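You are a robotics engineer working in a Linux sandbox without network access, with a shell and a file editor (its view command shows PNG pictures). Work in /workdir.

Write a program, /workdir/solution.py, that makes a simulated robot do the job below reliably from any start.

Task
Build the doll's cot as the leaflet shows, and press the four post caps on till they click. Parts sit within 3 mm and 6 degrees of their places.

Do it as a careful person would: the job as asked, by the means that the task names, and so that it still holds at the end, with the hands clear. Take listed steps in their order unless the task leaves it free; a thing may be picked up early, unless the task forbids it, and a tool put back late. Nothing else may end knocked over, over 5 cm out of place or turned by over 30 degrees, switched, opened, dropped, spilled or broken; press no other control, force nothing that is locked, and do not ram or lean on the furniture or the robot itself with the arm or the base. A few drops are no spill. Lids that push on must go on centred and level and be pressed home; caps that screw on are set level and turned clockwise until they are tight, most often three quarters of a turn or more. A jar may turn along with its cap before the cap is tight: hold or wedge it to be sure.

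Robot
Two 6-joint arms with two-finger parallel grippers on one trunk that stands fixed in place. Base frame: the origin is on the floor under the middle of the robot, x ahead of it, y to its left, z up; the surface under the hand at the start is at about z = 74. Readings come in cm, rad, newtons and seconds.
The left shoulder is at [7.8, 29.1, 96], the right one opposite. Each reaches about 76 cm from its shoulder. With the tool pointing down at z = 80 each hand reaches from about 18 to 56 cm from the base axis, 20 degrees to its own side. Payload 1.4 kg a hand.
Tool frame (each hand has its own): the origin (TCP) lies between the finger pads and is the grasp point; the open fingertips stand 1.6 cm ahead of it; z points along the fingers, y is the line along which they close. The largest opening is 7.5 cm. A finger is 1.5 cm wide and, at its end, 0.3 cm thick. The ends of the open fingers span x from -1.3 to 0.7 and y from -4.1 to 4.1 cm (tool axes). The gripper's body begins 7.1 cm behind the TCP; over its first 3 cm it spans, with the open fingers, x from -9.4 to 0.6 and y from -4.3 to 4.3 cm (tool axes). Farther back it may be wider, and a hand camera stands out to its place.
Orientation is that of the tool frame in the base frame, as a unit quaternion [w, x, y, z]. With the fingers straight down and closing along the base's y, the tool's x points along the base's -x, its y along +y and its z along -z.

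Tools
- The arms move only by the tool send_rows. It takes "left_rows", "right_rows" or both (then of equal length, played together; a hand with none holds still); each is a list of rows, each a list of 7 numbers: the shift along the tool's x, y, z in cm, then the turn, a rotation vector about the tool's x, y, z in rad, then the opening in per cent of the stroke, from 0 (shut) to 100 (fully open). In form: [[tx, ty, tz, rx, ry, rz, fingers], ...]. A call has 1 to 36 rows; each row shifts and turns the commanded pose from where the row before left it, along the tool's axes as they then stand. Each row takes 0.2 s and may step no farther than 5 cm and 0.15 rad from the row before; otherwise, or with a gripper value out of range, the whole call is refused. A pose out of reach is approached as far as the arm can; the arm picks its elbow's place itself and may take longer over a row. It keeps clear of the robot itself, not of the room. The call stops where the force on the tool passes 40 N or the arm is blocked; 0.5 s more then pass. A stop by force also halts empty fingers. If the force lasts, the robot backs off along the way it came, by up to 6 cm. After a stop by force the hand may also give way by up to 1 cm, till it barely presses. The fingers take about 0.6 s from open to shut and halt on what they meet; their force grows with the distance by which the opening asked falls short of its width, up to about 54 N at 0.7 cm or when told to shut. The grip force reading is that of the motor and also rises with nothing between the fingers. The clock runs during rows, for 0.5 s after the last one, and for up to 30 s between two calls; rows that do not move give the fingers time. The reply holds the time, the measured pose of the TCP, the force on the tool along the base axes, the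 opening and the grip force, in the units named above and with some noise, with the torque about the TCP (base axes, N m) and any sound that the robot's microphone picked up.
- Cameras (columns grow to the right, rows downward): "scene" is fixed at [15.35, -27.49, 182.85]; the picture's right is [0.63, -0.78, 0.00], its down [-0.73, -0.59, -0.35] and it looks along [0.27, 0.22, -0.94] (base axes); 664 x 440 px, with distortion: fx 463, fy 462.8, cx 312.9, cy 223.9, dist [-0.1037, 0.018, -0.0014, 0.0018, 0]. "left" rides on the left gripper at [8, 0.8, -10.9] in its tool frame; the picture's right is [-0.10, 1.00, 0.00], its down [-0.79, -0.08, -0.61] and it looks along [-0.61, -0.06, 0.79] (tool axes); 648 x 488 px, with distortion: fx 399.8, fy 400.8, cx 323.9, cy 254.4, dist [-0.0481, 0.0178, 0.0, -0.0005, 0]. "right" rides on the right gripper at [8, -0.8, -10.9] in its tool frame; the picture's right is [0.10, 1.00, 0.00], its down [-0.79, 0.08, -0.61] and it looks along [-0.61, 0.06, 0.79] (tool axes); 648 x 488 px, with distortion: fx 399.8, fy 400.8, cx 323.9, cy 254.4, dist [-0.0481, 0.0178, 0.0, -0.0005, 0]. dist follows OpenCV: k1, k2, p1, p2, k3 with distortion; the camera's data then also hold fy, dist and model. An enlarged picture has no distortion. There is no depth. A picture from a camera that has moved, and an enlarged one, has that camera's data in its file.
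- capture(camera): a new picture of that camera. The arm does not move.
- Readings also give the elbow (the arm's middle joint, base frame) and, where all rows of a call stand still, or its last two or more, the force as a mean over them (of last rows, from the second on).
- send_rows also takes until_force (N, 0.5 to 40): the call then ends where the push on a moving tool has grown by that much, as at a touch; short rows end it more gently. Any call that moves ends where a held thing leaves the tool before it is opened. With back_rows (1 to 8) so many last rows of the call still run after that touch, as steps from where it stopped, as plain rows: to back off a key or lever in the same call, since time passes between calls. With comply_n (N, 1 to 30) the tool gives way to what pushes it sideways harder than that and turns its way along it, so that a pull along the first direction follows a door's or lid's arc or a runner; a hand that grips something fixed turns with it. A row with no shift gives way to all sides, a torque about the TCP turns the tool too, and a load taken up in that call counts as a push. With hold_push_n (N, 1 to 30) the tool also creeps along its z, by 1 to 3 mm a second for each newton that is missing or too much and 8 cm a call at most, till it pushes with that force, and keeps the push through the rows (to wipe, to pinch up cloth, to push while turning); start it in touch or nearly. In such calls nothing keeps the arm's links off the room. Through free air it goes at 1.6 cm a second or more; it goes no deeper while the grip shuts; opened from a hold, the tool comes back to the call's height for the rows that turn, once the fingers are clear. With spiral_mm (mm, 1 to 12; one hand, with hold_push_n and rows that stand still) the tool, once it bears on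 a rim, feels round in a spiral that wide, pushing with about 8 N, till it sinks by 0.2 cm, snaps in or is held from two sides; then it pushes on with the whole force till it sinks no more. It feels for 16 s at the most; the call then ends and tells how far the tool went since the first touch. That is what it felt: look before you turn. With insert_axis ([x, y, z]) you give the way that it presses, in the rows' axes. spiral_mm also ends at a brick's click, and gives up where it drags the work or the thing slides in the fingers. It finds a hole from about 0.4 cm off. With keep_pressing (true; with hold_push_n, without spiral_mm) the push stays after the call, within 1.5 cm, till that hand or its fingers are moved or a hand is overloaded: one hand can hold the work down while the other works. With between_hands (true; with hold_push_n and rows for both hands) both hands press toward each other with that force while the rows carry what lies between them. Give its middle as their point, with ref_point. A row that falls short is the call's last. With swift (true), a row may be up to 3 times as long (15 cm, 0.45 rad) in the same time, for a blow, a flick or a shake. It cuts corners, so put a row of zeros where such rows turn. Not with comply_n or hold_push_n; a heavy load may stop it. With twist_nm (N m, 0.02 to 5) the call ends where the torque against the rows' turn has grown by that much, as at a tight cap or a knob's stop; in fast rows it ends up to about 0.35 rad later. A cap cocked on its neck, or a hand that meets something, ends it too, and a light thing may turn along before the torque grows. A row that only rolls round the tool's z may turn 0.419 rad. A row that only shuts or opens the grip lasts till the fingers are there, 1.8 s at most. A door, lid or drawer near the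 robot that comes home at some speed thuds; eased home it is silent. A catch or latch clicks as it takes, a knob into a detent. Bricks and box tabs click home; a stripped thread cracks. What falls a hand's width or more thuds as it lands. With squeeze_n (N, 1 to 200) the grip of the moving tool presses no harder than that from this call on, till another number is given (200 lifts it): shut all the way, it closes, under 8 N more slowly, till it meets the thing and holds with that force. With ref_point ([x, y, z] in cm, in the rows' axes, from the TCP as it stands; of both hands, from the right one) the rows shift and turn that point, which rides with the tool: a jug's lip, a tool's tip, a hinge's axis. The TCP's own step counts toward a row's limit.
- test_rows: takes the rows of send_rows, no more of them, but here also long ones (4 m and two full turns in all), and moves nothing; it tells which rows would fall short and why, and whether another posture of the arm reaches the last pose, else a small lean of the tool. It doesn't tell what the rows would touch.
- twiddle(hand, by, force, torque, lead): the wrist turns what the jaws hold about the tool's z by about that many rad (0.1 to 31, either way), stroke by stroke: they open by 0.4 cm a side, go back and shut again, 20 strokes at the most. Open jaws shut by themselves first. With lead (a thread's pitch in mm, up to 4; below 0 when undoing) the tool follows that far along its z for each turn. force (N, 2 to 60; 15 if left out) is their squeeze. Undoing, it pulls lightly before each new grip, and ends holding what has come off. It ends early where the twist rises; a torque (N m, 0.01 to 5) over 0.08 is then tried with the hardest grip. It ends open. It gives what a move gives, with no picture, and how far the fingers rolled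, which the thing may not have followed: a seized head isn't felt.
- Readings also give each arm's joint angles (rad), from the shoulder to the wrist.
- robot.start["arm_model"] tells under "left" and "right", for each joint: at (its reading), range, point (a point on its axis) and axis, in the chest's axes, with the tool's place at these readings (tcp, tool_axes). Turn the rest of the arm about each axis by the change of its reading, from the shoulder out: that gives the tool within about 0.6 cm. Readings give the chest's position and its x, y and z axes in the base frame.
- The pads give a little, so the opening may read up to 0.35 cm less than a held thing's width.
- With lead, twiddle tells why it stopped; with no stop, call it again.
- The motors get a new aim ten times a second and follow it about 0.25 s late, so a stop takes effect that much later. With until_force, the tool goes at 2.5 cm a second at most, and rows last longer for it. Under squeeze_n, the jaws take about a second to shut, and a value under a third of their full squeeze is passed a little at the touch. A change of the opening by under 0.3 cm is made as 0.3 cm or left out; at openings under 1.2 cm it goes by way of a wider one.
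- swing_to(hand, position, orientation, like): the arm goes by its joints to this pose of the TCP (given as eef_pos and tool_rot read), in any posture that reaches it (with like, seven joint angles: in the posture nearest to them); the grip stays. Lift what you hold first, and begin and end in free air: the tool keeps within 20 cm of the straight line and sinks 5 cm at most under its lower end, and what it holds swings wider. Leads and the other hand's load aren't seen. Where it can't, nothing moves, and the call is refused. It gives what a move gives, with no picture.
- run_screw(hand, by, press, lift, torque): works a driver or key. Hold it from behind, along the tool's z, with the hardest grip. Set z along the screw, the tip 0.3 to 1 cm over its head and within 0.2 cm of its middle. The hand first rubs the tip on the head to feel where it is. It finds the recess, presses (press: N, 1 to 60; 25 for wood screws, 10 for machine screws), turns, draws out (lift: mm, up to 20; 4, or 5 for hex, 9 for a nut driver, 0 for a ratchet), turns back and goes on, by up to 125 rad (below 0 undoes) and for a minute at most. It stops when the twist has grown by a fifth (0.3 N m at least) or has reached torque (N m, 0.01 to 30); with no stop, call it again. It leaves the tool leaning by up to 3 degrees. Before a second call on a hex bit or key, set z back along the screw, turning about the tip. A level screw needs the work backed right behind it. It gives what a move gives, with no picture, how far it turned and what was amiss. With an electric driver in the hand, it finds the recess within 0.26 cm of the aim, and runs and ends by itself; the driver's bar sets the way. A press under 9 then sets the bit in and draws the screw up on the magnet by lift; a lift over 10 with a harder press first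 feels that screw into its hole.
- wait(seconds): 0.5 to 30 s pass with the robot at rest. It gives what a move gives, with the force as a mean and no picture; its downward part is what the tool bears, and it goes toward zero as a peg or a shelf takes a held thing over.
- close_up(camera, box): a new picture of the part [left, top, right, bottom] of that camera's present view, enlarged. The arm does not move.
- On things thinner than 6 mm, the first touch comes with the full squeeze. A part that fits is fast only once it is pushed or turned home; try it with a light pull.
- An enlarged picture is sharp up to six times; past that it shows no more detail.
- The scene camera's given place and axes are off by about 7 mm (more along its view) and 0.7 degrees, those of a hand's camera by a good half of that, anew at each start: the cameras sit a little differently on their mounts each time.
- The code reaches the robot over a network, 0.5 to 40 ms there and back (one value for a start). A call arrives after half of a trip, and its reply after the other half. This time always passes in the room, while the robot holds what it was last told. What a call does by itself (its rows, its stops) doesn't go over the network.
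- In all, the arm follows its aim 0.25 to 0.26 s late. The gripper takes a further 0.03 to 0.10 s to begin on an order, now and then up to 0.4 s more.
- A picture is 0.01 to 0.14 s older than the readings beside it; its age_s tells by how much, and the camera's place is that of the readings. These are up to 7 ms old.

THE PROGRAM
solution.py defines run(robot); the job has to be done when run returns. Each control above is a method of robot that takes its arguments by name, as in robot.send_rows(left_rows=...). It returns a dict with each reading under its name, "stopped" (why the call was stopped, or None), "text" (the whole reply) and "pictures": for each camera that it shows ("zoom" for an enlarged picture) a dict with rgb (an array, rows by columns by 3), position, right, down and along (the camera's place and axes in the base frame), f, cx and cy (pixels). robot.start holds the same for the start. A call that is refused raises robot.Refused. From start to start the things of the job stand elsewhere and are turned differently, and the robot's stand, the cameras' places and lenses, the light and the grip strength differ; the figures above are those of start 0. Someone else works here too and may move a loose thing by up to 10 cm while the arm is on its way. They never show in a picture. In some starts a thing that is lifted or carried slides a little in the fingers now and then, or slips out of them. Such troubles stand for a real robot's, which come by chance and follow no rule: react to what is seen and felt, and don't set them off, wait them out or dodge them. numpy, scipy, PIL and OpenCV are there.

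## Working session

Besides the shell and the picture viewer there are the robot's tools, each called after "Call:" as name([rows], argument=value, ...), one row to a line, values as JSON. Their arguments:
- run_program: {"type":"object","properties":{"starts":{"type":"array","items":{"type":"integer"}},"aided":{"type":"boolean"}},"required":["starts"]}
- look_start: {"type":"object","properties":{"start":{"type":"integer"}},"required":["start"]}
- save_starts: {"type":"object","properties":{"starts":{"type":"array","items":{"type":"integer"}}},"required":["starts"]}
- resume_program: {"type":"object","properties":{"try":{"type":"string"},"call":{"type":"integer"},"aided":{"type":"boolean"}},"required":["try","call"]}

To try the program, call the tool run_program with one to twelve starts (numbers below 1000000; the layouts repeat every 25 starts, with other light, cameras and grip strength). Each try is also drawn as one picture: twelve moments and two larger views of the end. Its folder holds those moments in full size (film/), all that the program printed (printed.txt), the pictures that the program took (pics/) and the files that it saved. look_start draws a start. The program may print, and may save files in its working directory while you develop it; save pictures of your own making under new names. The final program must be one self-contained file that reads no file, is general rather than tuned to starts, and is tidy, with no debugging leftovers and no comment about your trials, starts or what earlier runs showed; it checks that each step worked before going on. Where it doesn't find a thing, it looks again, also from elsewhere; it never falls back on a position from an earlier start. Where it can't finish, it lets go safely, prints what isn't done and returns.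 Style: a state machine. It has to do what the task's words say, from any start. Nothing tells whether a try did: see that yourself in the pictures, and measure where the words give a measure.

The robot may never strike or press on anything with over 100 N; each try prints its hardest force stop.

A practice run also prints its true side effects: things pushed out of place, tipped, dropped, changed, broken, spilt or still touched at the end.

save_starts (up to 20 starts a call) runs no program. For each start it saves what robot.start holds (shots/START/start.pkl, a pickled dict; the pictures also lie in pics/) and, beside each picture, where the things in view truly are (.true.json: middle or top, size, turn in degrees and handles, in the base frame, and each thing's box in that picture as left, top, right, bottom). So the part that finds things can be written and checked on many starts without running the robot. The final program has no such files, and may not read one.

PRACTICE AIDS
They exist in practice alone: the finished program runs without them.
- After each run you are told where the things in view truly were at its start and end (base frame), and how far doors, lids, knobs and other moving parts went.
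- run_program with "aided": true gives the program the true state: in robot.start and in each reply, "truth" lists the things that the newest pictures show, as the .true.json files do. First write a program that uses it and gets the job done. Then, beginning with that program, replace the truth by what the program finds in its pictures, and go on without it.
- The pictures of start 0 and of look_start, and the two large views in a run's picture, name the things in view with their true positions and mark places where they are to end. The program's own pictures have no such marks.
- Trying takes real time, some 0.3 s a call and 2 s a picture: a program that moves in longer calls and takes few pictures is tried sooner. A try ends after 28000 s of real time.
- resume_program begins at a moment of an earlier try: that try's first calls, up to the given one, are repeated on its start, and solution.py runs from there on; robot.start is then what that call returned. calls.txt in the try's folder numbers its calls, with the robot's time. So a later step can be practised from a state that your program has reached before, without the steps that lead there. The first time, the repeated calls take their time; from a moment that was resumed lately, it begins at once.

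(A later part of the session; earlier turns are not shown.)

```bash
cd /workdir; cat src/m_job.py
```

```text
# ---------------------------------------------------------------- the job

SURVEY = {"left": (-0.9, -0.6, -0.3, 0.0, 0.3), "right": (0.9, 0.55, 0.2, -0.1, -0.4, -0.7)}  # headings
CALIBRATION_VIEWS = 4
MOST_SETBACKS, MOST_ERRANDS = 9, 70  # for one part, and in all
FRAME_WEIGHT, DRAG_PUSH = 4.0, 2.5
PECKS = [(0, 0), (0, 0), (0.1, 0), (-0.1, 0), (0, 0.1), (0, -0.1), (0.2, 0.1), (-0.2, -0.1), (0.1, -0.2), (-0.1, 0.2)]
BOARD_CORNERS = np.array([(0, -5.75, 0), (0, 5.75, 0)])
# With a board's first corner in its groove: that corner's depth and shift, and the board's roll and yaw about it.
BOARD_WIGGLE = np.array([(-0.5, -0.3, 0.05, 0), (-0.6, -0.3, 0.045, 0.03), (-0.65, -0.3, 0.04, 0),
                         (-0.7, -0.3, 0.035, -0.03), (-0.75, -0.2, 0.03, 0)])


def cocked(x, y, roll, yaw=0.0):
    """A board's pose, shifted, and turned about its first corner."""
    return shift(*BOARD_CORNERS[0] + (x, y, 0)) @ turn(x=roll) @ turn(z=yaw) @ shift(*-BOARD_CORNERS[0])


class Job:
    """The state machine: each state does one step and returns the next state."""

    def __init__(self, robot):
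        self.link, self.calibration = Link(robot), Calibration()
        self.arms = {hand: Arm(self.link, self.calibration, hand) for hand in SIDE}
        self.sight = Sight(self.link, self.calibration)
        self.mover, self.planner, self.frame = Mover(self.arms, self.sight), Planner(self.arms, self.sight), self.sight.frame
        self.errand, self.errands, self.searches, self.views = None, 0, 0, []
        self.askew, self.watched, self.surveyed = np.eye(4), False, False
        self.loose_caps, self.silent_caps = [], 0

    def step(self, state):
        try:
            return state()
        except Trouble as trouble:
            print(f"Setback: {trouble}.")
            dbg("TROUBLE", trouble)
            self.planner.setbacks += 1
            return self.give_up if self.planner.setbacks > MOST_SETBACKS else self.recover

    @property
    def held(self):
        return next((thing for thing in self.sight.kit if isinstance(thing.parent, Arm)), None)

    # ---- finding the kit

    def survey(self):
        """Each hand looks over its side of the table."""
        for arm in self.arms.values():
            arm.find_aim()
            self.mover.rest(arm)
        self.views = []
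        for hand, arm in self.arms.items():
            own = []
            for i, heading in enumerate(SURVEY[hand]):
                heading += 0.1 * self.planner.setbacks * (-1) ** self.planner.setbacks
                self.mover.go(arm, fan_pose(hand, heading, *((26, 105, 0.3) if i % 2 else (20, 100, 0.0))))
                own.append(self.sight.look(arm))
            self.mover.rest(arm)
            self.sight.learn_mount(own)
            self.views += own
        if not self.sight.take_stock(self.views):
            raise Trouble("the frame is not in sight")
        return self.calibrate

    def calibrate(self):
        """Each hand looks at the frame from several sides, which tells how the hand truly lies."""
        for hand, arm in self.arms.items():
            poses = self.mover.free_viewpoints(arm, apply(self.frame.pose, (0, 0, 6)), 12.0 if not self.sight.missing() else OVERHEAD)
            postures, taken = arm.solve(poses), [view.q for view in self.views if view.hand == hand]
            for _ in range(CALIBRATION_VIEWS):
                novelty = np.linalg.norm((postures[:, None] - taken) * [1, 1, 1, 1, 1, 0.5], axis=2).min(1)
                self.mover.go(arm, poses[novelty.argmax()])
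                taken.append(arm.q)
                self.views.append(self.sight.look(arm))
                self.sight.sight_frame(self.views[-1], wide=True)
            self.mover.rest(arm)
        self.sight.take_stock(self.views)
        self.views, self.surveyed, self.planner.setbacks = [], True, 0
        return self.choose

    def search(self):
        """Looks over the table again, each time from other places, till nothing is missing."""
        self.searches += 1
        middle = np.array([45, -12, TABLE]) if self.frame.place is None else self.frame.pose[:3, 3]
        spots = [middle + (x, y, 0) for x, y in ((0, 0), (14, 0), (-14, 0), (8, 22), (-10, 22), (12, -24), (-12, -24), (0, -42))]
        for spot in spots:
            arm = self.arms["left" if spot[1] > (-1) ** self.searches * 12 else "right"]
            self.mover.rest(self.mover.other(arm))
            poses = self.mover.free_viewpoints(arm, spot)
            self.mover.travel(arm, poses[self.planner.dice.integers(len(poses))])
            view = self.sight.look(arm)
            if self.sight.sight_frame(view, wide=True) or self.frame.place is not None:
                for thing in self.sight.missing():
                    self.sight.find(thing, [view])
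            if not self.sight.missing():
                break
        return self.choose

    # ---- choosing and fetching

    def choose(self):
        if self.loose_caps:
            return self.press_cap
        if not self.planner.open_steps():
            return self.finish
        if self.frame.place is None or self.sight.missing() and self.searches < 2:
            return self.search
        self.errands += 1
        if self.errands > MOST_ERRANDS:
            return self.give_up
        self.errand, self.askew, self.watched = self.planner.next_errand(self.held), np.eye(4), False
        if self.errand is None:
            self.searches = min(self.searches, 1)
            raise Trouble("there is no way to go on")
        return self.onward() if self.held else self.approach

    def onward(self):
        return self.hand_over if self.errand.sequel else self.carry if self.errand.slot else self.set_down

    def sighted(self, arm, thing):
        """Looks for a thing, and at the frame if it is in view."""
        view, was = self.sight.look(arm), thing.root.place
        if thing.root is self.frame:
            return self.sight.sight_frame(view, wide=True)
        self.sight.sight_frame(view)
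        fit = self.sight.sight_loose(view, thing.root)
        if not fit:
            thing.root.place = was
        return fit

    def seek(self, arm, thing, near):
        """Looks for a thing from above, from up to three places; and once more at it if it turns up elsewhere."""
        for _ in range(2):
            was, others = thing.pose, [other for other in self.planner.standing() if other.root is not thing.root]
            for lookout in self.mover.lookouts(arm, apply(was, (0, 0, min(thing.kind.height / 2, 6))), near, others):
                self.mover.travel(arm, lookout)
                if self.sighted(arm, thing):
                    break
            else:
                self.lose(thing.root)
            if not differs(was, thing.pose, 2.5, 0.4):
                return
            near = thing.pose @ inv(was) @ near

    def approach(self):
        """Goes to the thing and looks at it on the way and from close by."""
        errand = self.errand
        arm, thing, was = errand.arm, errand.thing, (errand.thing.pose, self.frame.pose)

        def moved_meanwhile():
            return differs(was[0], thing.pose, 1.5, 0.2) or differs(was[1], self.frame.pose, 1.0, 0.1)

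        self.mover.rest(self.mover.other(arm))
        self.mover.rise(arm)
        arm.set_opening(errand.width + 2 * errand.spare)
        self.seek(arm, thing, thing.pose @ errand.grasp)
        if not moved_meanwhile():
            self.mover.go(arm, lifted(thing.pose @ errand.grasp, errand.lift))
            if not self.sighted(arm, thing) and in_view(arm.hand, arm.pose, apply(thing.pose, (0, 0, thing.kind.height / 2))):
                self.seek(arm, thing, arm.pose)
        dbg("change", to_vec(inv(was[0]) @ thing.pose))
        return self.choose if moved_meanwhile() else self.drag if isinstance(errand, Drag) else self.grip

    def descend(self, goal):
        arm, lift = self.errand.arm, self.errand.lift
        if differs(arm.pose, lifted(goal, lift), 2.0, 0.2):
            self.mover.go(arm, lifted(goal, lift))
        arm.glide(lifted(goal, lift - 1.0))
        arm.settle(lifted(goal, lift - 1.0), within=0.25, tries=2)
        arm.glide(lifted(goal, 0.4), speed=0.9)
        dbg("descent", arm.miss(lifted(goal, 0.4), (0, 0, 0), 6))
        if differs(arm.pose, goal, 1.3, 0.15):
            raise Trouble(f"the hand is held up over the {self.errand.thing.kind.name}")

    def shut(self, errand, goal, spread):
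        """Shuts the fingers on the thing, and from then on knows it as held."""
        arm, thing = errand.arm, errand.thing
        arm.settle(goal, within=0.12, tries=3)
        dbg("grasp miss", arm.miss(goal, (0, 0, 0), 6))
        arm.set_opening(errand.width + 0.3)
        arm.set_opening(0)
        dbg("opening", arm.opening, errand.width)
        if not -0.45 < arm.opening - errand.width < 0.3:
            raise Trouble(f"the fingers missed the {thing.kind.name}")
        thing.place, thing.parent = from_vec(to_vec(inv(arm.pose) @ goal) * [1, 0, 1, 0, 1, 0]) @ inv(errand.grasp), arm
        self.calibration.put_held(thing.place, spread)
        self.planner.filled = {slot: part for slot, part in self.planner.filled.items() if part is not thing}

    def grip(self):
        errand = self.errand
        arm, goal = errand.arm, errand.thing.pose @ errand.grasp
        self.descend(goal)
        self.shut(errand, goal, IN_HAND)
        if errand.thing is self.frame:
            arm.effort = np.array([0, 0, FRAME_WEIGHT]), apply(self.frame.place, (0, 0, 5))
        arm.glide(lifted(arm.pose, errand.lift), free=False)
        self.draw_out(arm, 0.3)
        return self.onward()

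    def draw_out(self, arm, gap):
        """Lifts a hand till it and its load are clear of what they were in."""
        for _ in range(5):
            if gaps(arm.pose, self.mover.balls(arm), self.sight.known(but=self.mover.load(arm)))[0] < gap:
                arm.glide(lifted(arm.pose, 2.5), free=False)

    def drag(self):
        """Hooks the shut fingers over the far edge of a flat part and draws it along."""
        errand = self.errand
        arm, part, start = errand.arm, errand.thing, errand.thing.pose @ errand.grasp
        self.descend(start)
        arm.effort = np.array([0, 0, -DRAG_PUSH]), FINGERTIPS.mean(0)
        arm.glide(start, free=False)
        touched = arm.pose
        dbg("touch", arm.miss(start, (0, 0, 1.6), 6), arm.reading("ft_force"))
        arm.glide(errand.target @ errand.grasp, speed=0.8, free=False)
        dbg("drawn", arm.miss(errand.target @ errand.grasp, (0, 0, 1.6), 6), arm.reading("ft_force"))
        part.place = moved(part.place, (arm.pose - touched)[:3, 3] * [1, 1, 0])
        arm.relax()
        arm.glide(raised(arm.pose, errand.lift), free=False)
        self.seek(arm, part, arm.pose)
        dbg("dragged", to_vec(inv(errand.target) @ part.pose))
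        return self.choose

    def let_go(self, arm, thing, place, parent=None):
        arm.relax()
        arm.set_opening(arm.opening + 2 * RELEASE + 0.1)
        thing.place, thing.parent = place, parent

    def set_down(self):
        """Lays a part, or stands the frame, on the table."""
        errand = self.errand
        arm, thing = errand.arm, errand.thing
        above = raised(errand.target, errand.lift)
        if thing is self.frame:
            arm.glide(above @ inv(thing.place), speed=1.0, free=False)
        else:
            self.mover.travel(arm, above @ inv(thing.place))
            self.sight.sight_held(self.sight.look(arm), thing)
        arm.glide(raised(errand.target, 0.5) @ inv(thing.place), speed=1.0, free=False)
        arm.effort = NO_FORCE
        arm.glide(raised(errand.target, -0.15) @ inv(thing.place), free=False)
        self.let_go(arm, thing, flat(*thing.pose[:2, 3], TABLE, yaw_of(thing.pose)))
        if thing is self.frame:
            self.calibration.put_frame(thing.place, FRAME_MOVED / 4)
        arm.glide(lifted(arm.pose, errand.lift))
        self.seek(arm, thing, arm.pose)
        dbg("set down", to_vec(inv(errand.target) @ thing.pose))
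        return self.choose

    def hand_over(self):
        """The other hand takes the board over in the air."""
        giver, board, sequel = self.errand.arm, self.errand.thing, self.errand.sequel
        taker = sequel.arm
        self.mover.rest(taker)
        self.mover.travel(giver, self.errand.target @ inv(board.place))
        taker.set_opening(4.0)
        goal = board.pose @ sequel.grasp
        self.mover.go(taker, goal @ shift(z=-BACK_OFF))
        try:
            taker.glide(goal, speed=1.0)
            self.shut(sequel, goal, SLID * 0.6)
            self.errand = sequel
        finally:
            spare = self.mover.other(board.parent)
            spare.set_opening(4.0)
            spare.glide(spare.pose @ shift(z=-BACK_OFF))
        self.mover.rest(giver)
        return self.carry

    # ---- setting a part in

    def aim_at(self, height):
        """The tool's pose that has the held part so high above its place."""
        return raised(self.frame.pose @ self.errand.target @ self.askew, height) @ inv(self.errand.thing.place)

    def height(self, point=(0, 0, 0)):
        """How high a point of the held part's foot is above its place."""
        return apply(inv(self.frame.pose @ self.errand.target) @ self.errand.thing.pose, point)[..., 2]

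    def carry(self):
        """Looks at the frame, and brings the part over its slot."""
        arm, part, was = self.errand.arm, self.errand.thing, self.frame.pose
        self.mover.rest(self.mover.other(arm))
        self.seek(arm, self.frame, self.aim_at(0))
        if differs(was, self.frame.pose, 1.0, 0.1):
            return self.choose
        if part.kind not in BOARDS:
            self.sight.sight_held(self.sight.look(arm), part)
        self.mover.go(arm, self.aim_at(self.errand.slot.entries[0] + 1.5))
        self.watched = part.kind in BOARDS
        if self.watched:
            self.mover.watch(self.mover.other(arm), part)
        self.sight_both()
        if differs(was, self.frame.pose, 1.0, 0.1):
            return self.choose
        return self.enter_board if part.kind in BOARDS else self.enter

    def sight_both(self):
        """Looks at the frame and the held part; with the other hand too for a board, which stands edgewise to its own camera."""
        arm, part = self.errand.arm, self.errand.thing
        views = [self.sight.look(eye) for eye in [self.mover.other(arm)] * self.watched + [arm]]
        frame_seen = any([self.sight.sight_frame(view, wide=view is views[0]) for view in views])
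        part_seen = any([self.sight.sight_held(view, part) for view in (views[:1] if part.kind in BOARDS else views)])
        if not (frame_seen and part_seen):
            if self.watched:
                raise Trouble(f"the {(part if frame_seen else self.frame).kind.name} is out of sight")
            self.watched = True
            self.mover.watch(self.mover.other(arm), part)
            self.sight_both()

    def foot(self):
        """The point of the tool that is steered, and how much a turn counts."""
        part = self.errand.thing
        return part.place[:3, 3], max(6.0, part.kind.half.max())

    def align(self, height):
        """Brings the held part to rest so high above its place, by sight."""
        arm = self.errand.arm
        for _ in range(3):
            for stop in np.arange(height, self.height() - 0.3, 0.5)[::-1]:
                arm.creep(self.aim_at(stop), *self.foot())
            arm.settle(self.aim_at(height), *self.foot(), 0.07)
            before = arm.miss(self.aim_at(height), *self.foot())
            self.sight_both()
            dbg("miss", before, "seen", arm.miss(self.aim_at(height), *self.foot()))
            if norm(arm.miss(self.aim_at(height), *self.foot())[:2]) < 0.1:
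                break

    def touch_down(self, entry):
        self.align(entry + 0.5)
        for stop in (0.3, 0.1, -0.15):
            self.errand.arm.creep(self.aim_at(entry + stop), *self.foot())

    def back_out(self, entry):
        arm = self.errand.arm
        arm.relax()
        arm.glide(raised(arm.pose, entry + 1.2 - self.height()), free=False)
        self.calibration.doubt(self.calibration.FRAME, FRAME_NUDGED)
        self.sight_both()

    def enter(self):
        """Lowers the part onto its opening; where it does not sink in, lifts it and tries close by."""
        arm, part, entries = self.errand.arm, self.errand.thing, self.errand.slot.entries
        self.link.heard = ""
        for x, y in PECKS:
            self.askew = shift(x, y)
            self.touch_down(entries[0])
            arm.glide(raised(arm.pose, entries[-1] - entries[0] - 0.5), free=False)
            arm.press((0, 0, -4), self.foot()[0])
            dbg("  press", self.height() - entries[-1])
            if self.height() < entries[-1] - 0.45:
                return self.seat
            self.back_out(entries[0])
        raise Trouble(f"the {part.kind.name} does not go in")

    def enter_board(self):
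        """Dips one corner of the board into its groove, then sways the other one down into the groove opposite."""
        arm, board, (pins, entry) = self.errand.arm, self.errand.thing, self.errand.slot.entries
        if self.height() > pins:
            self.align(pins + 0.6)
        for x, y in PECKS:
            self.askew = cocked(x, 0.1 + y, 0.05)
            self.touch_down(entry)
            arm.press((0, 0, -2.5), apply(board.place, BOARD_CORNERS[0]))
            dbg("  press", self.height(BOARD_CORNERS) - entry)
            if self.height(BOARD_CORNERS[0]) < entry - 0.38:
                path = []
                for depth, *sway in (key for a, b in zip(BOARD_WIGGLE, BOARD_WIGGLE[1:]) for key in np.linspace(a, b, 4, endpoint=False)):
                    self.askew = cocked(x, *sway)
                    path.append(self.aim_at(entry + depth))
                arm.follow(arm.solve(np.array(path)), still=1, free=False)
                arm.press((0, 0, -2), apply(board.place, BOARD_CORNERS[1]))
                dbg("  swayed", self.height(BOARD_CORNERS) - entry)
            arm.relax()
            self.calibration.doubt(self.calibration.FRAME, FRAME_NUDGED)
            self.sight_both()
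            depths = self.height(BOARD_CORNERS) - entry
            dbg("  corners", depths)
            if depths.max() < -0.3:
                return self.seat
            if abs(depths).min() < 0.3:
                self.learn_touch(BOARD_CORNERS[abs(depths).argmin()])
            self.back_out(entry)
        raise Trouble(f"the {board.kind.name} does not go in")

    def learn_touch(self, corner):
        """A corner of the board rests on a post, which tells its height better than a picture does."""
        calibration, arm = self.calibration, self.errand.arm
        calibration.learn_touch(lambda x: apply(calibration.tool(arm.hand, arm.q, x) @ calibration.held(x), corner)[2] - TABLE - POST_TOP, 0.05)
        self.errand.thing.place, self.frame.place = calibration.held(), calibration.frame()

    def seat(self):
        """Pushes the part home, a cap till it clicks, and lets go."""
        errand = self.errand
        arm, part = errand.arm, errand.thing
        self.askew = np.eye(4)
        arm.glide(self.aim_at(0), speed=0.8, free=False)
        dbg("  down", self.height())
        for _ in range(6 if part.kind is CAP else 3):
            arm.press((0, 0, -4.5), self.foot()[0])
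            dbg("  home", self.height(), arm.reading("ft_force"), self.link.heard)
            if self.clicked() if part.kind is CAP else self.height() < 0.1:
                break
        if part.kind is not CAP and self.height() > 0.4:
            raise Trouble(f"the {part.kind.name} sticks")
        self.let_go(arm, part, errand.target, self.frame)
        self.planner.filled[errand.slot] = part
        if part.kind is CAP and not self.clicked():
            self.loose_caps.append(errand)
        arm.glide(raised(arm.pose, 3.0))
        return self.check

    def clicked(self):
        return "snap" in self.link.heard or "click" in self.link.heard

    def press_cap(self):
        """Presses on a cap that has not clicked yet, with the tips of the shut fingers."""
        self.errand = errand = self.loose_caps[0]
        arm, top = errand.arm, apply(errand.thing.pose, (0, 0, CAP.height))
        goal = errand.thing.pose @ errand.grasp
        tips = apply(goal, FINGERTIPS)
        goal = moved(goal, top - np.r_[tips.mean(0)[:2], tips[:, 2].min()])
        self.mover.rest(self.mover.other(arm))
        self.mover.travel(arm, raised(goal, errand.lift))
        arm.set_opening(0)
        self.descend(goal)
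        arm.settle(raised(goal, 0.1), FINGERTIPS.mean(0))
        self.link.heard = ""
        for _ in range(7):
            if not self.clicked():
                arm.press((0, 0, -4.5), FINGERTIPS.mean(0))
                dbg("  tip", arm.miss(goal, FINGERTIPS.mean(0), 6), arm.reading("ft_force"))
        arm.relax()
        arm.glide(raised(arm.pose, errand.lift))
        self.silent_caps += not self.clicked()
        self.loose_caps.remove(errand)
        return self.choose

    def looks_at(self, part):
        """Views of a part in the frame: from where a hand is, then from above."""
        arm = self.errand.arm
        yield self.sight.look(self.mover.other(arm) if self.watched else arm)
        self.mover.rest(self.mover.other(arm))
        for lookout in self.mover.lookouts(arm, apply(part.pose, (0, 0, part.kind.height / 2)), arm.pose):
            self.mover.travel(arm, lookout)
            yield self.sight.look(arm)

    def check(self):
        """Looks whether the part sits in its place. If two views show it askew, or show that it is not there, the slot is open again."""
        errand, part = self.errand, self.errand.thing
        self.calibration.doubt(self.calibration.FRAME, FRAME_NUDGED)
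        askew, empty = [], 0
        for view in self.looks_at(part):
            if self.sight.sight_frame(view):
                fit, other = (self.sight.fit_placed(view, part, free) for free in (False, True))
                dbg("placed", fit.count, round(fit.share, 2), fit.x, truth_error(self.sight, part), round(fit.colour, 2), "other", other.hits, fit.hits, other.x)
                if other.good(25, 0.6, 0.0) and other.hits > 1.25 * fit.hits or fit.good(25, 0.6, 0.0) and fit.x[2] > 0.3:
                    askew.append(other.pose)
                elif fit.good(25, 0.55, 0.0):
                    break
                empty += fit.count >= 25 and max(fit.colour, other.colour) < 0.25
            if len(askew) == 2 or empty == 3:
                del self.planner.filled[errand.slot]
                self.loose_caps = [loose for loose in self.loose_caps if loose is not errand]
                if len(askew) < 2:
                    self.lose(part)
                part.place = inv(self.frame.pose) @ askew[-1]
                raise Trouble(f"the {part.kind.name} sits askew")
        self.planner.setbacks = 0
        return self.choose

    # ---- setbacks and the end

    def lose(self, thing):
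        thing.place, thing.parent, self.searches = None, None, 0
        raise Trouble(f"the {thing.kind.name} is gone")

    def recover(self):
        """Takes stock of what the hands still hold, and draws them back."""
        for arm in self.arms.values():
            thing = next(iter(self.mover.load(arm)), None)
            if thing and arm.opening < GRASPS[thing.kind].widths[0] - 0.35:
                dbg("LOST", thing.kind.name, thing.pose[:3, 3])
                thing.place, thing.parent, self.searches, thing = None, None, 0, None
            if thing is self.frame:
                self.errand.target = flat(*thing.pose[:2, 3], TABLE, yaw_of(thing.pose))
                return self.set_down
            arm.relax()
            if not thing and arm.grip == 0:
                arm.set_opening(arm.opening + 1.2)
            self.draw_out(arm, 1.0)
        return self.choose if self.surveyed else self.survey

    def park(self):
        for arm in self.arms.values():
            self.mover.rest(arm)

    def finish(self):
        self.park()
        print("The cot is built." if not self.silent_caps else f"Not done: {self.silent_caps} of the caps did not click.")

    def lay_down(self):
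        self.errand = self.held and self.planner.relay(self.held)
        if self.errand:
            self.set_down()

    def give_up(self):
        """Lays down what is held, draws the hands back and says what is left to do."""
        for action in (self.lay_down, self.park):
            try:
                action()
            except Trouble as trouble:
                print(f"Setback: {trouble}.")
        left = [f"{len(self.planner.open_slots(step))} {' or '.join(kind.name for kind in step[0].kinds)}" for step in self.planner.open_steps()]
        left += [f"the click of {len(self.loose_caps) + self.silent_caps} post cap"] * bool(self.loose_caps or self.silent_caps)
        print("Not done:", ", ".join(left or ["drawing the hands back"]))


def run(robot):
    job = Job(robot)
    state = job.survey
    while state:
        state = job.step(state)
```

```bash
cd /workdir; cat src/l_moves.py src/f_arm.py
```

```text
# ---------------------------------------------------------------- getting about

OVERHEAD = 18.0  # the hands travel this high over the table, clear of the cot wherever it stands
DISTANCES = (21, 26, 32, 39, 48, 60)  # of a camera from what it looks at
SIGHTLINES = [[(0, -0.2, 1)], [(0, -0.45, 1), (-0.45, -0.3, 1), (0.45, -0.3, 1)]]  # in its axes, the better ones first


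class Mover:
    """Takes the hands through the room, clear of the things and of each other."""

    def __init__(self, arms, sight):
        self.arms, self.sight = arms, sight

    def other(self, arm):
        return next(other for other in self.arms.values() if other is not arm)

    def load(self, arm):
        return [thing for thing in self.sight.kit if arm in (thing.parent, thing.root.parent)]

    def balls(self, arm):
        """The hand and what it holds."""
        return np.vstack([hand_balls(arm.hand, arm.opening)] + [skin_balls(thing.kind, inv(arm.pose) @ thing.pose) for thing in self.load(arm)])

    def obstacles(self, arm):
        return self.sight.known(but=self.load(arm)) + self.other(arm).limbs() + BODY

    def go(self, arm, goal):
        arm.swing(route(arm, goal, self.balls(arm), self.obstacles(arm)))

    def rise(self, arm):
        """Takes a hand up from among the things."""
        poses, balls = np.array([arm.pose, *escapes(arm.hand, arm.pose)]), self.balls(arm)
        scores = np.minimum(height_over_table(poses, balls), OVERHEAD) - 0.15 * np.linalg.norm((poses - arm.pose) * [25, 25, 25, 1], axis=(1, 2))
        usable = (room(arm.solve(poses)) > 1.5) & (gaps(poses, balls, self.obstacles(arm)) > 1.5)
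        if usable.any() and scores[usable].max() > scores[0] + 1:
            self.go(arm, poses[usable][scores[usable].argmax()])

    def travel(self, arm, goal):
        self.rise(arm)
        self.go(arm, goal)

    def rest(self, arm):
        if differs(arm.pose, rest_pose(arm.hand), 4.0, 0.3):
            self.travel(arm, rest_pose(arm.hand))

    def free_viewpoints(self, arm, target, height=OVERHEAD):
        """Poses from which a hand can look at a point; if it can, with its lowest part at least so high over the table."""
        balls, found = self.balls(arm), np.zeros((0, 4, 4))
        for sightlines in SIGHTLINES:
            poses = viewpoints(arm, target, DISTANCES, sightlines)
            if self.sight.leaflet.place is None:
                poses = poses[(poses[:, 2, 3] > 102) | (poses[:, 0, 3] < 42)]
            poses = poses[gaps(poses, balls, self.obstacles(arm)) > 2.6]
            joints = chain(arm.hand, arm.solve(poses))[0]
            forearms = [moved(np.tile(np.eye(4), (len(poses), 1, 1)), at) for at in (joints[:, 2:4].mean(1), joints[:, 3])]
            apart = clearance(forearms, np.array([(0, 0, 0, 5.0)]), self.other(arm).limbs()).reshape(2, -1).min(0)
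            found = np.vstack([found, poses[apart > 1]])
            if len(found) > 5:
                heights = height_over_table(found, balls)
                return found[heights >= min(height, np.sort(heights)[-6])]
        raise Trouble(f"the {arm.hand} hand finds no place to look from")

    def openness(self, arm, poses, target, things):
        """How far the camera's line of sight to a point keeps from some things, and that line."""
        lines = (poses @ MOUNT[arm.hand])[:, :3, 3] - target
        along = np.array([shift(*target + share * line) for line in lines for share in np.linspace(0.1, 0.9, 12)])
        return clearance(along, np.zeros((1, 4)), things, 3.0).reshape(len(poses), -1).min(1), lines

    def lookouts(self, arm, target, near, things=()):
        """Up to three different poses that look at a point past some things, the handiest for a later pose first."""
        poses = self.free_viewpoints(arm, target)
        postures, (clear, lines) = arm.solve(poses), self.openness(arm, poses, target, things)
        costs = np.linalg.norm(postures - arm.solve(near), axis=1) + 0.02 * np.linalg.norm(lines, axis=1) - 0.3 * clear
        for _ in range(3):
            best = costs.argmin()
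            yield poses[best]
            costs += 3 * np.maximum(1 - np.linalg.norm(postures - postures[best], axis=1) / 0.8, 0)

    def watch(self, arm, part):
        """Takes a free hand to where its camera sees a part in the other hand; a board from its face."""
        arm.set_opening(FULL_OPENING)
        poses = self.free_viewpoints(arm, part.pose[:3, 3], 3.0)
        clear, lines = self.openness(arm, poses, part.pose[:3, 3], part.parent.limbs())
        scores = (part.kind in BOARDS) * abs(unit(lines) @ part.pose[:3, 0]) - 0.012 * np.linalg.norm(lines, axis=1) + 0.15 * clear
        self.travel(arm, poses[scores.argmax()])


# ---------------------------------------------------------------- moving an arm

STIFFNESS = np.array([6500.0, 7100.0, 7400.0, 1500.0, 1500.0, 1200.0])  # N cm for each rad that a joint trails
FRICTION = np.radians([0.25, 0.6, 0.5, 0.35, 0.4, 0.4])  # how far a moving joint trails, as a first guess
RELUCTANCE = np.array([12.0, 3.0, 3.0, 0.5, 0.5, 0.3])  # small corrections are left to the wrist, which has less play
NO_FORCE = np.zeros(3), np.zeros(3)


class Trouble(Exception):
    """A step did not work as it should."""


class Link:
    """The robot, its newest readings and the sounds that it has picked up."""

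    def __init__(self, robot):
        self.robot, self.readings, self.heard = robot, robot.start, ""

    def call(self, control, **arguments):
        try:
            self.readings = getattr(self.robot, control)(**arguments)
        except self.robot.Refused as refusal:
            raise Trouble(f"{control} was refused: {refusal}") from None
        self.heard += str(self.readings.get("heard") or "")
        return self.readings


def eased(length):
    """Shares of a way, one for each row, that start and end gently and never step by more than 1 / length."""
    rows = max(math.ceil(length * math.pi / 2), math.ceil(3 * math.sqrt(length)), 1)
    return (1 - np.cos(np.arange(1, rows + 1) * math.pi / rows)) / 2


class Arm:
    """One soft arm. `q` and `aim` are joint angles as read and as commanded; poses are true ones.

    `effort` is a force, and the point of the tool where it acts, that the arm keeps up while it moves.
    """

    def __init__(self, link, calibration, hand):
        self.link, self.calibration, self.hand = link, calibration, hand
        self.aim, self.friction, self.grip, self.effort = self.q, FRICTION.copy(), 100.0, NO_FORCE
        self.ways = np.zeros(6)  # how each joint last moved, as long as it is still pulled that way

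    def reading(self, name):
        return self.link.readings[f"{self.hand}_{name}"]

    @property
    def q(self):
        w, x, y, z = self.reading("tool_rot")
        return inverse(self.hand, pose(Rotation.from_quat([x, y, z, w]).as_matrix(), self.reading("eef_pos")))

    @property
    def pose(self):
        return self.pose_at(self.q)

    @property
    def opening(self):
        return self.reading("opening")

    def limbs(self):
        """The hand and the forearm, as things to keep clear of."""
        elbow, wrist = chain(self.hand, self.q)[0][2:4]
        along = unit(wrist - elbow)
        side = unit(np.cross((0, 0, 1), along))
        return [Thing(HAND, self.pose), Thing(FOREARM_TUBE, pose(np.c_[side, np.cross(along, side), along], elbow))]

    def pose_at(self, q):
        return self.calibration.tool(self.hand, q)

    def solve(self, T):
        return self.calibration.solve(self.hand, T)

    def strain(self, q, force, point):
        """How far the aim has to lie beyond the joints for a point of the tool to exert a force."""
        return jacobian(self.hand, q, apply(forward(self.hand, q), point))[:3].T @ force / STIFFNESS

    @property
    def lead(self):
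        return self.aim - self.q - self.strain(self.q, *self.effort)

    def send(self, aims, still=0):
        """Commands these joint angles in turn, then stands still for some rows."""
        rows, last = [], forward(self.hand, self.aim)
        for T in forward(self.hand, np.clip(np.reshape(aims, (-1, 6)), JOINT_LOW, JOINT_HIGH)):
            step = to_vec(inv(last) @ T)
            count = max(1, math.ceil(max(norm(step[:3]) / 4.5, norm(step[3:]) / 0.14)))
            stops = [between(last, T, i / count) for i in range(count + 1)]
            rows += [[*map(float, to_vec(inv(a) @ b)), self.grip] for a, b in zip(stops, stops[1:])]
            last = T
        rows += [[0.0] * 6 + [self.grip]] * still
        was = self.q
        for first in range(0, len(rows), 36):
            reply = self.link.call("send_rows", **{f"{self.hand}_rows": rows[first:first + 36]})
            if reply["stopped"] or "out of reach" in reply["text"]:
                self.find_aim()
                raise Trouble(f"the {self.hand} arm {reply['stopped'] or 'fell short'}")
        aim, went = inverse(self.hand, last), self.q - was
        self.ways = np.where(abs(aim - self.aim) < 1e-4, self.ways, np.sign(went) * (abs(went) > 6e-4) * (went * (aim - self.q) > 0))
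        self.aim = aim

    def find_aim(self):
        """After a stop the commanded pose is unknown: commands the pose where the tool is."""
        self.aim, self.ways = self.q, np.zeros(6)
        self.link.call("swing_to", hand=self.hand, position=self.reading("eef_pos"), orientation=self.reading("tool_rot"),
                       like=self.reading("joint angles"))

    def follow(self, path, still=0, free=True):
        """Runs through these joint angles; each joint is led by as much as its friction makes it trail."""
        aims, lead, last, run = [], np.clip(self.lead, -self.friction, self.friction), self.q, np.zeros(6)
        for q in path:
            run = np.where((q - last) * run >= 0, run, 0) + q - last
            lead = np.where(abs(run) > 0.001, np.sign(run) * self.friction, lead)
            aims.append(q + lead + self.strain(q, *self.effort))
            last = q
        self.send(aims, still)
        if free and self.effort is NO_FORCE:
            trailed = np.clip(self.lead * np.sign(run), 0, 0.02)
            self.friction += 0.35 * (trailed - self.friction) * (abs(run) > 0.008)

    def swing(self, postures, speed=3.0):
        """Goes by the joints through these postures, at most `speed` cm a row."""
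        path, last = [], self.q
        for q in postures:
            step = to_vec(inv(forward(self.hand, last)) @ forward(self.hand, q))
            length = max(norm(step[:3]), 28 * norm(step[3:]), 28 * abs(q - last).max()) / speed
            path += [last + share * (q - last) for share in eased(length)]
            last = q
        self.follow(path, still=1)

    def glide(self, goal, speed=1.5, still=1, free=True):
        """Takes the tool along a straight line."""
        start = self.pose
        step = to_vec(inv(start) @ goal)
        shares = eased(max(norm(step[:3]), 20 * norm(step[3:])) / speed)
        self.follow(self.solve(np.array([between(start, goal, share) for share in shares])), still, free)

    def miss(self, goal, point, lever):
        """How far a point of the tool is from its place at the goal, and the turn that is left times a lever."""
        now = self.pose
        return np.r_[apply(goal, point) - apply(now, point), lever * rotvec(goal @ inv(now))]

    def creep(self, goal, point, lever):
        """One small step to a pose. A joint that turns back first has its friction to cross."""
        J = jacobian(self.hand, self.q, apply(self.pose, point)) * np.repeat([1, lever], 3)[:, None]
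        step = np.linalg.solve(J.T @ J + np.diag(RELUCTANCE ** 2), J.T @ self.miss(goal, point, lever))
        way = np.sign(step) * (abs(step) * np.linalg.norm(J, axis=0) > 0.02)
        slack = np.maximum(self.friction - self.lead * way, 0) * (way != self.ways)
        self.send([self.aim + abs(way) * step + 0.8 * way * slack], still=1)

    def settle(self, goal, point=(0, 0, 0), lever=6.0, within=0.1, tries=4):
        for _ in range(tries):
            if norm(self.miss(goal, point, lever)) < within:
                break
            self.creep(goal, point, lever)

    def press(self, force, point, rows=3):
        """Adds a force, exerted at a point of the tool, to what the arm does now."""
        extra = self.strain(self.q, force, point)
        self.send([self.aim + extra * (i + 1) / rows for i in range(rows)], still=2)

    def relax(self):
        """Takes the push off what the tool touches, so that it stays put when it comes free."""
        self.effort = NO_FORCE
        self.send([(self.aim + self.q) / 2, self.q], still=1)

    def set_opening(self, opening):
        self.grip = float(np.clip(100 * opening / FULL_OPENING, 0, 100))
        self.send([], still=2)
```

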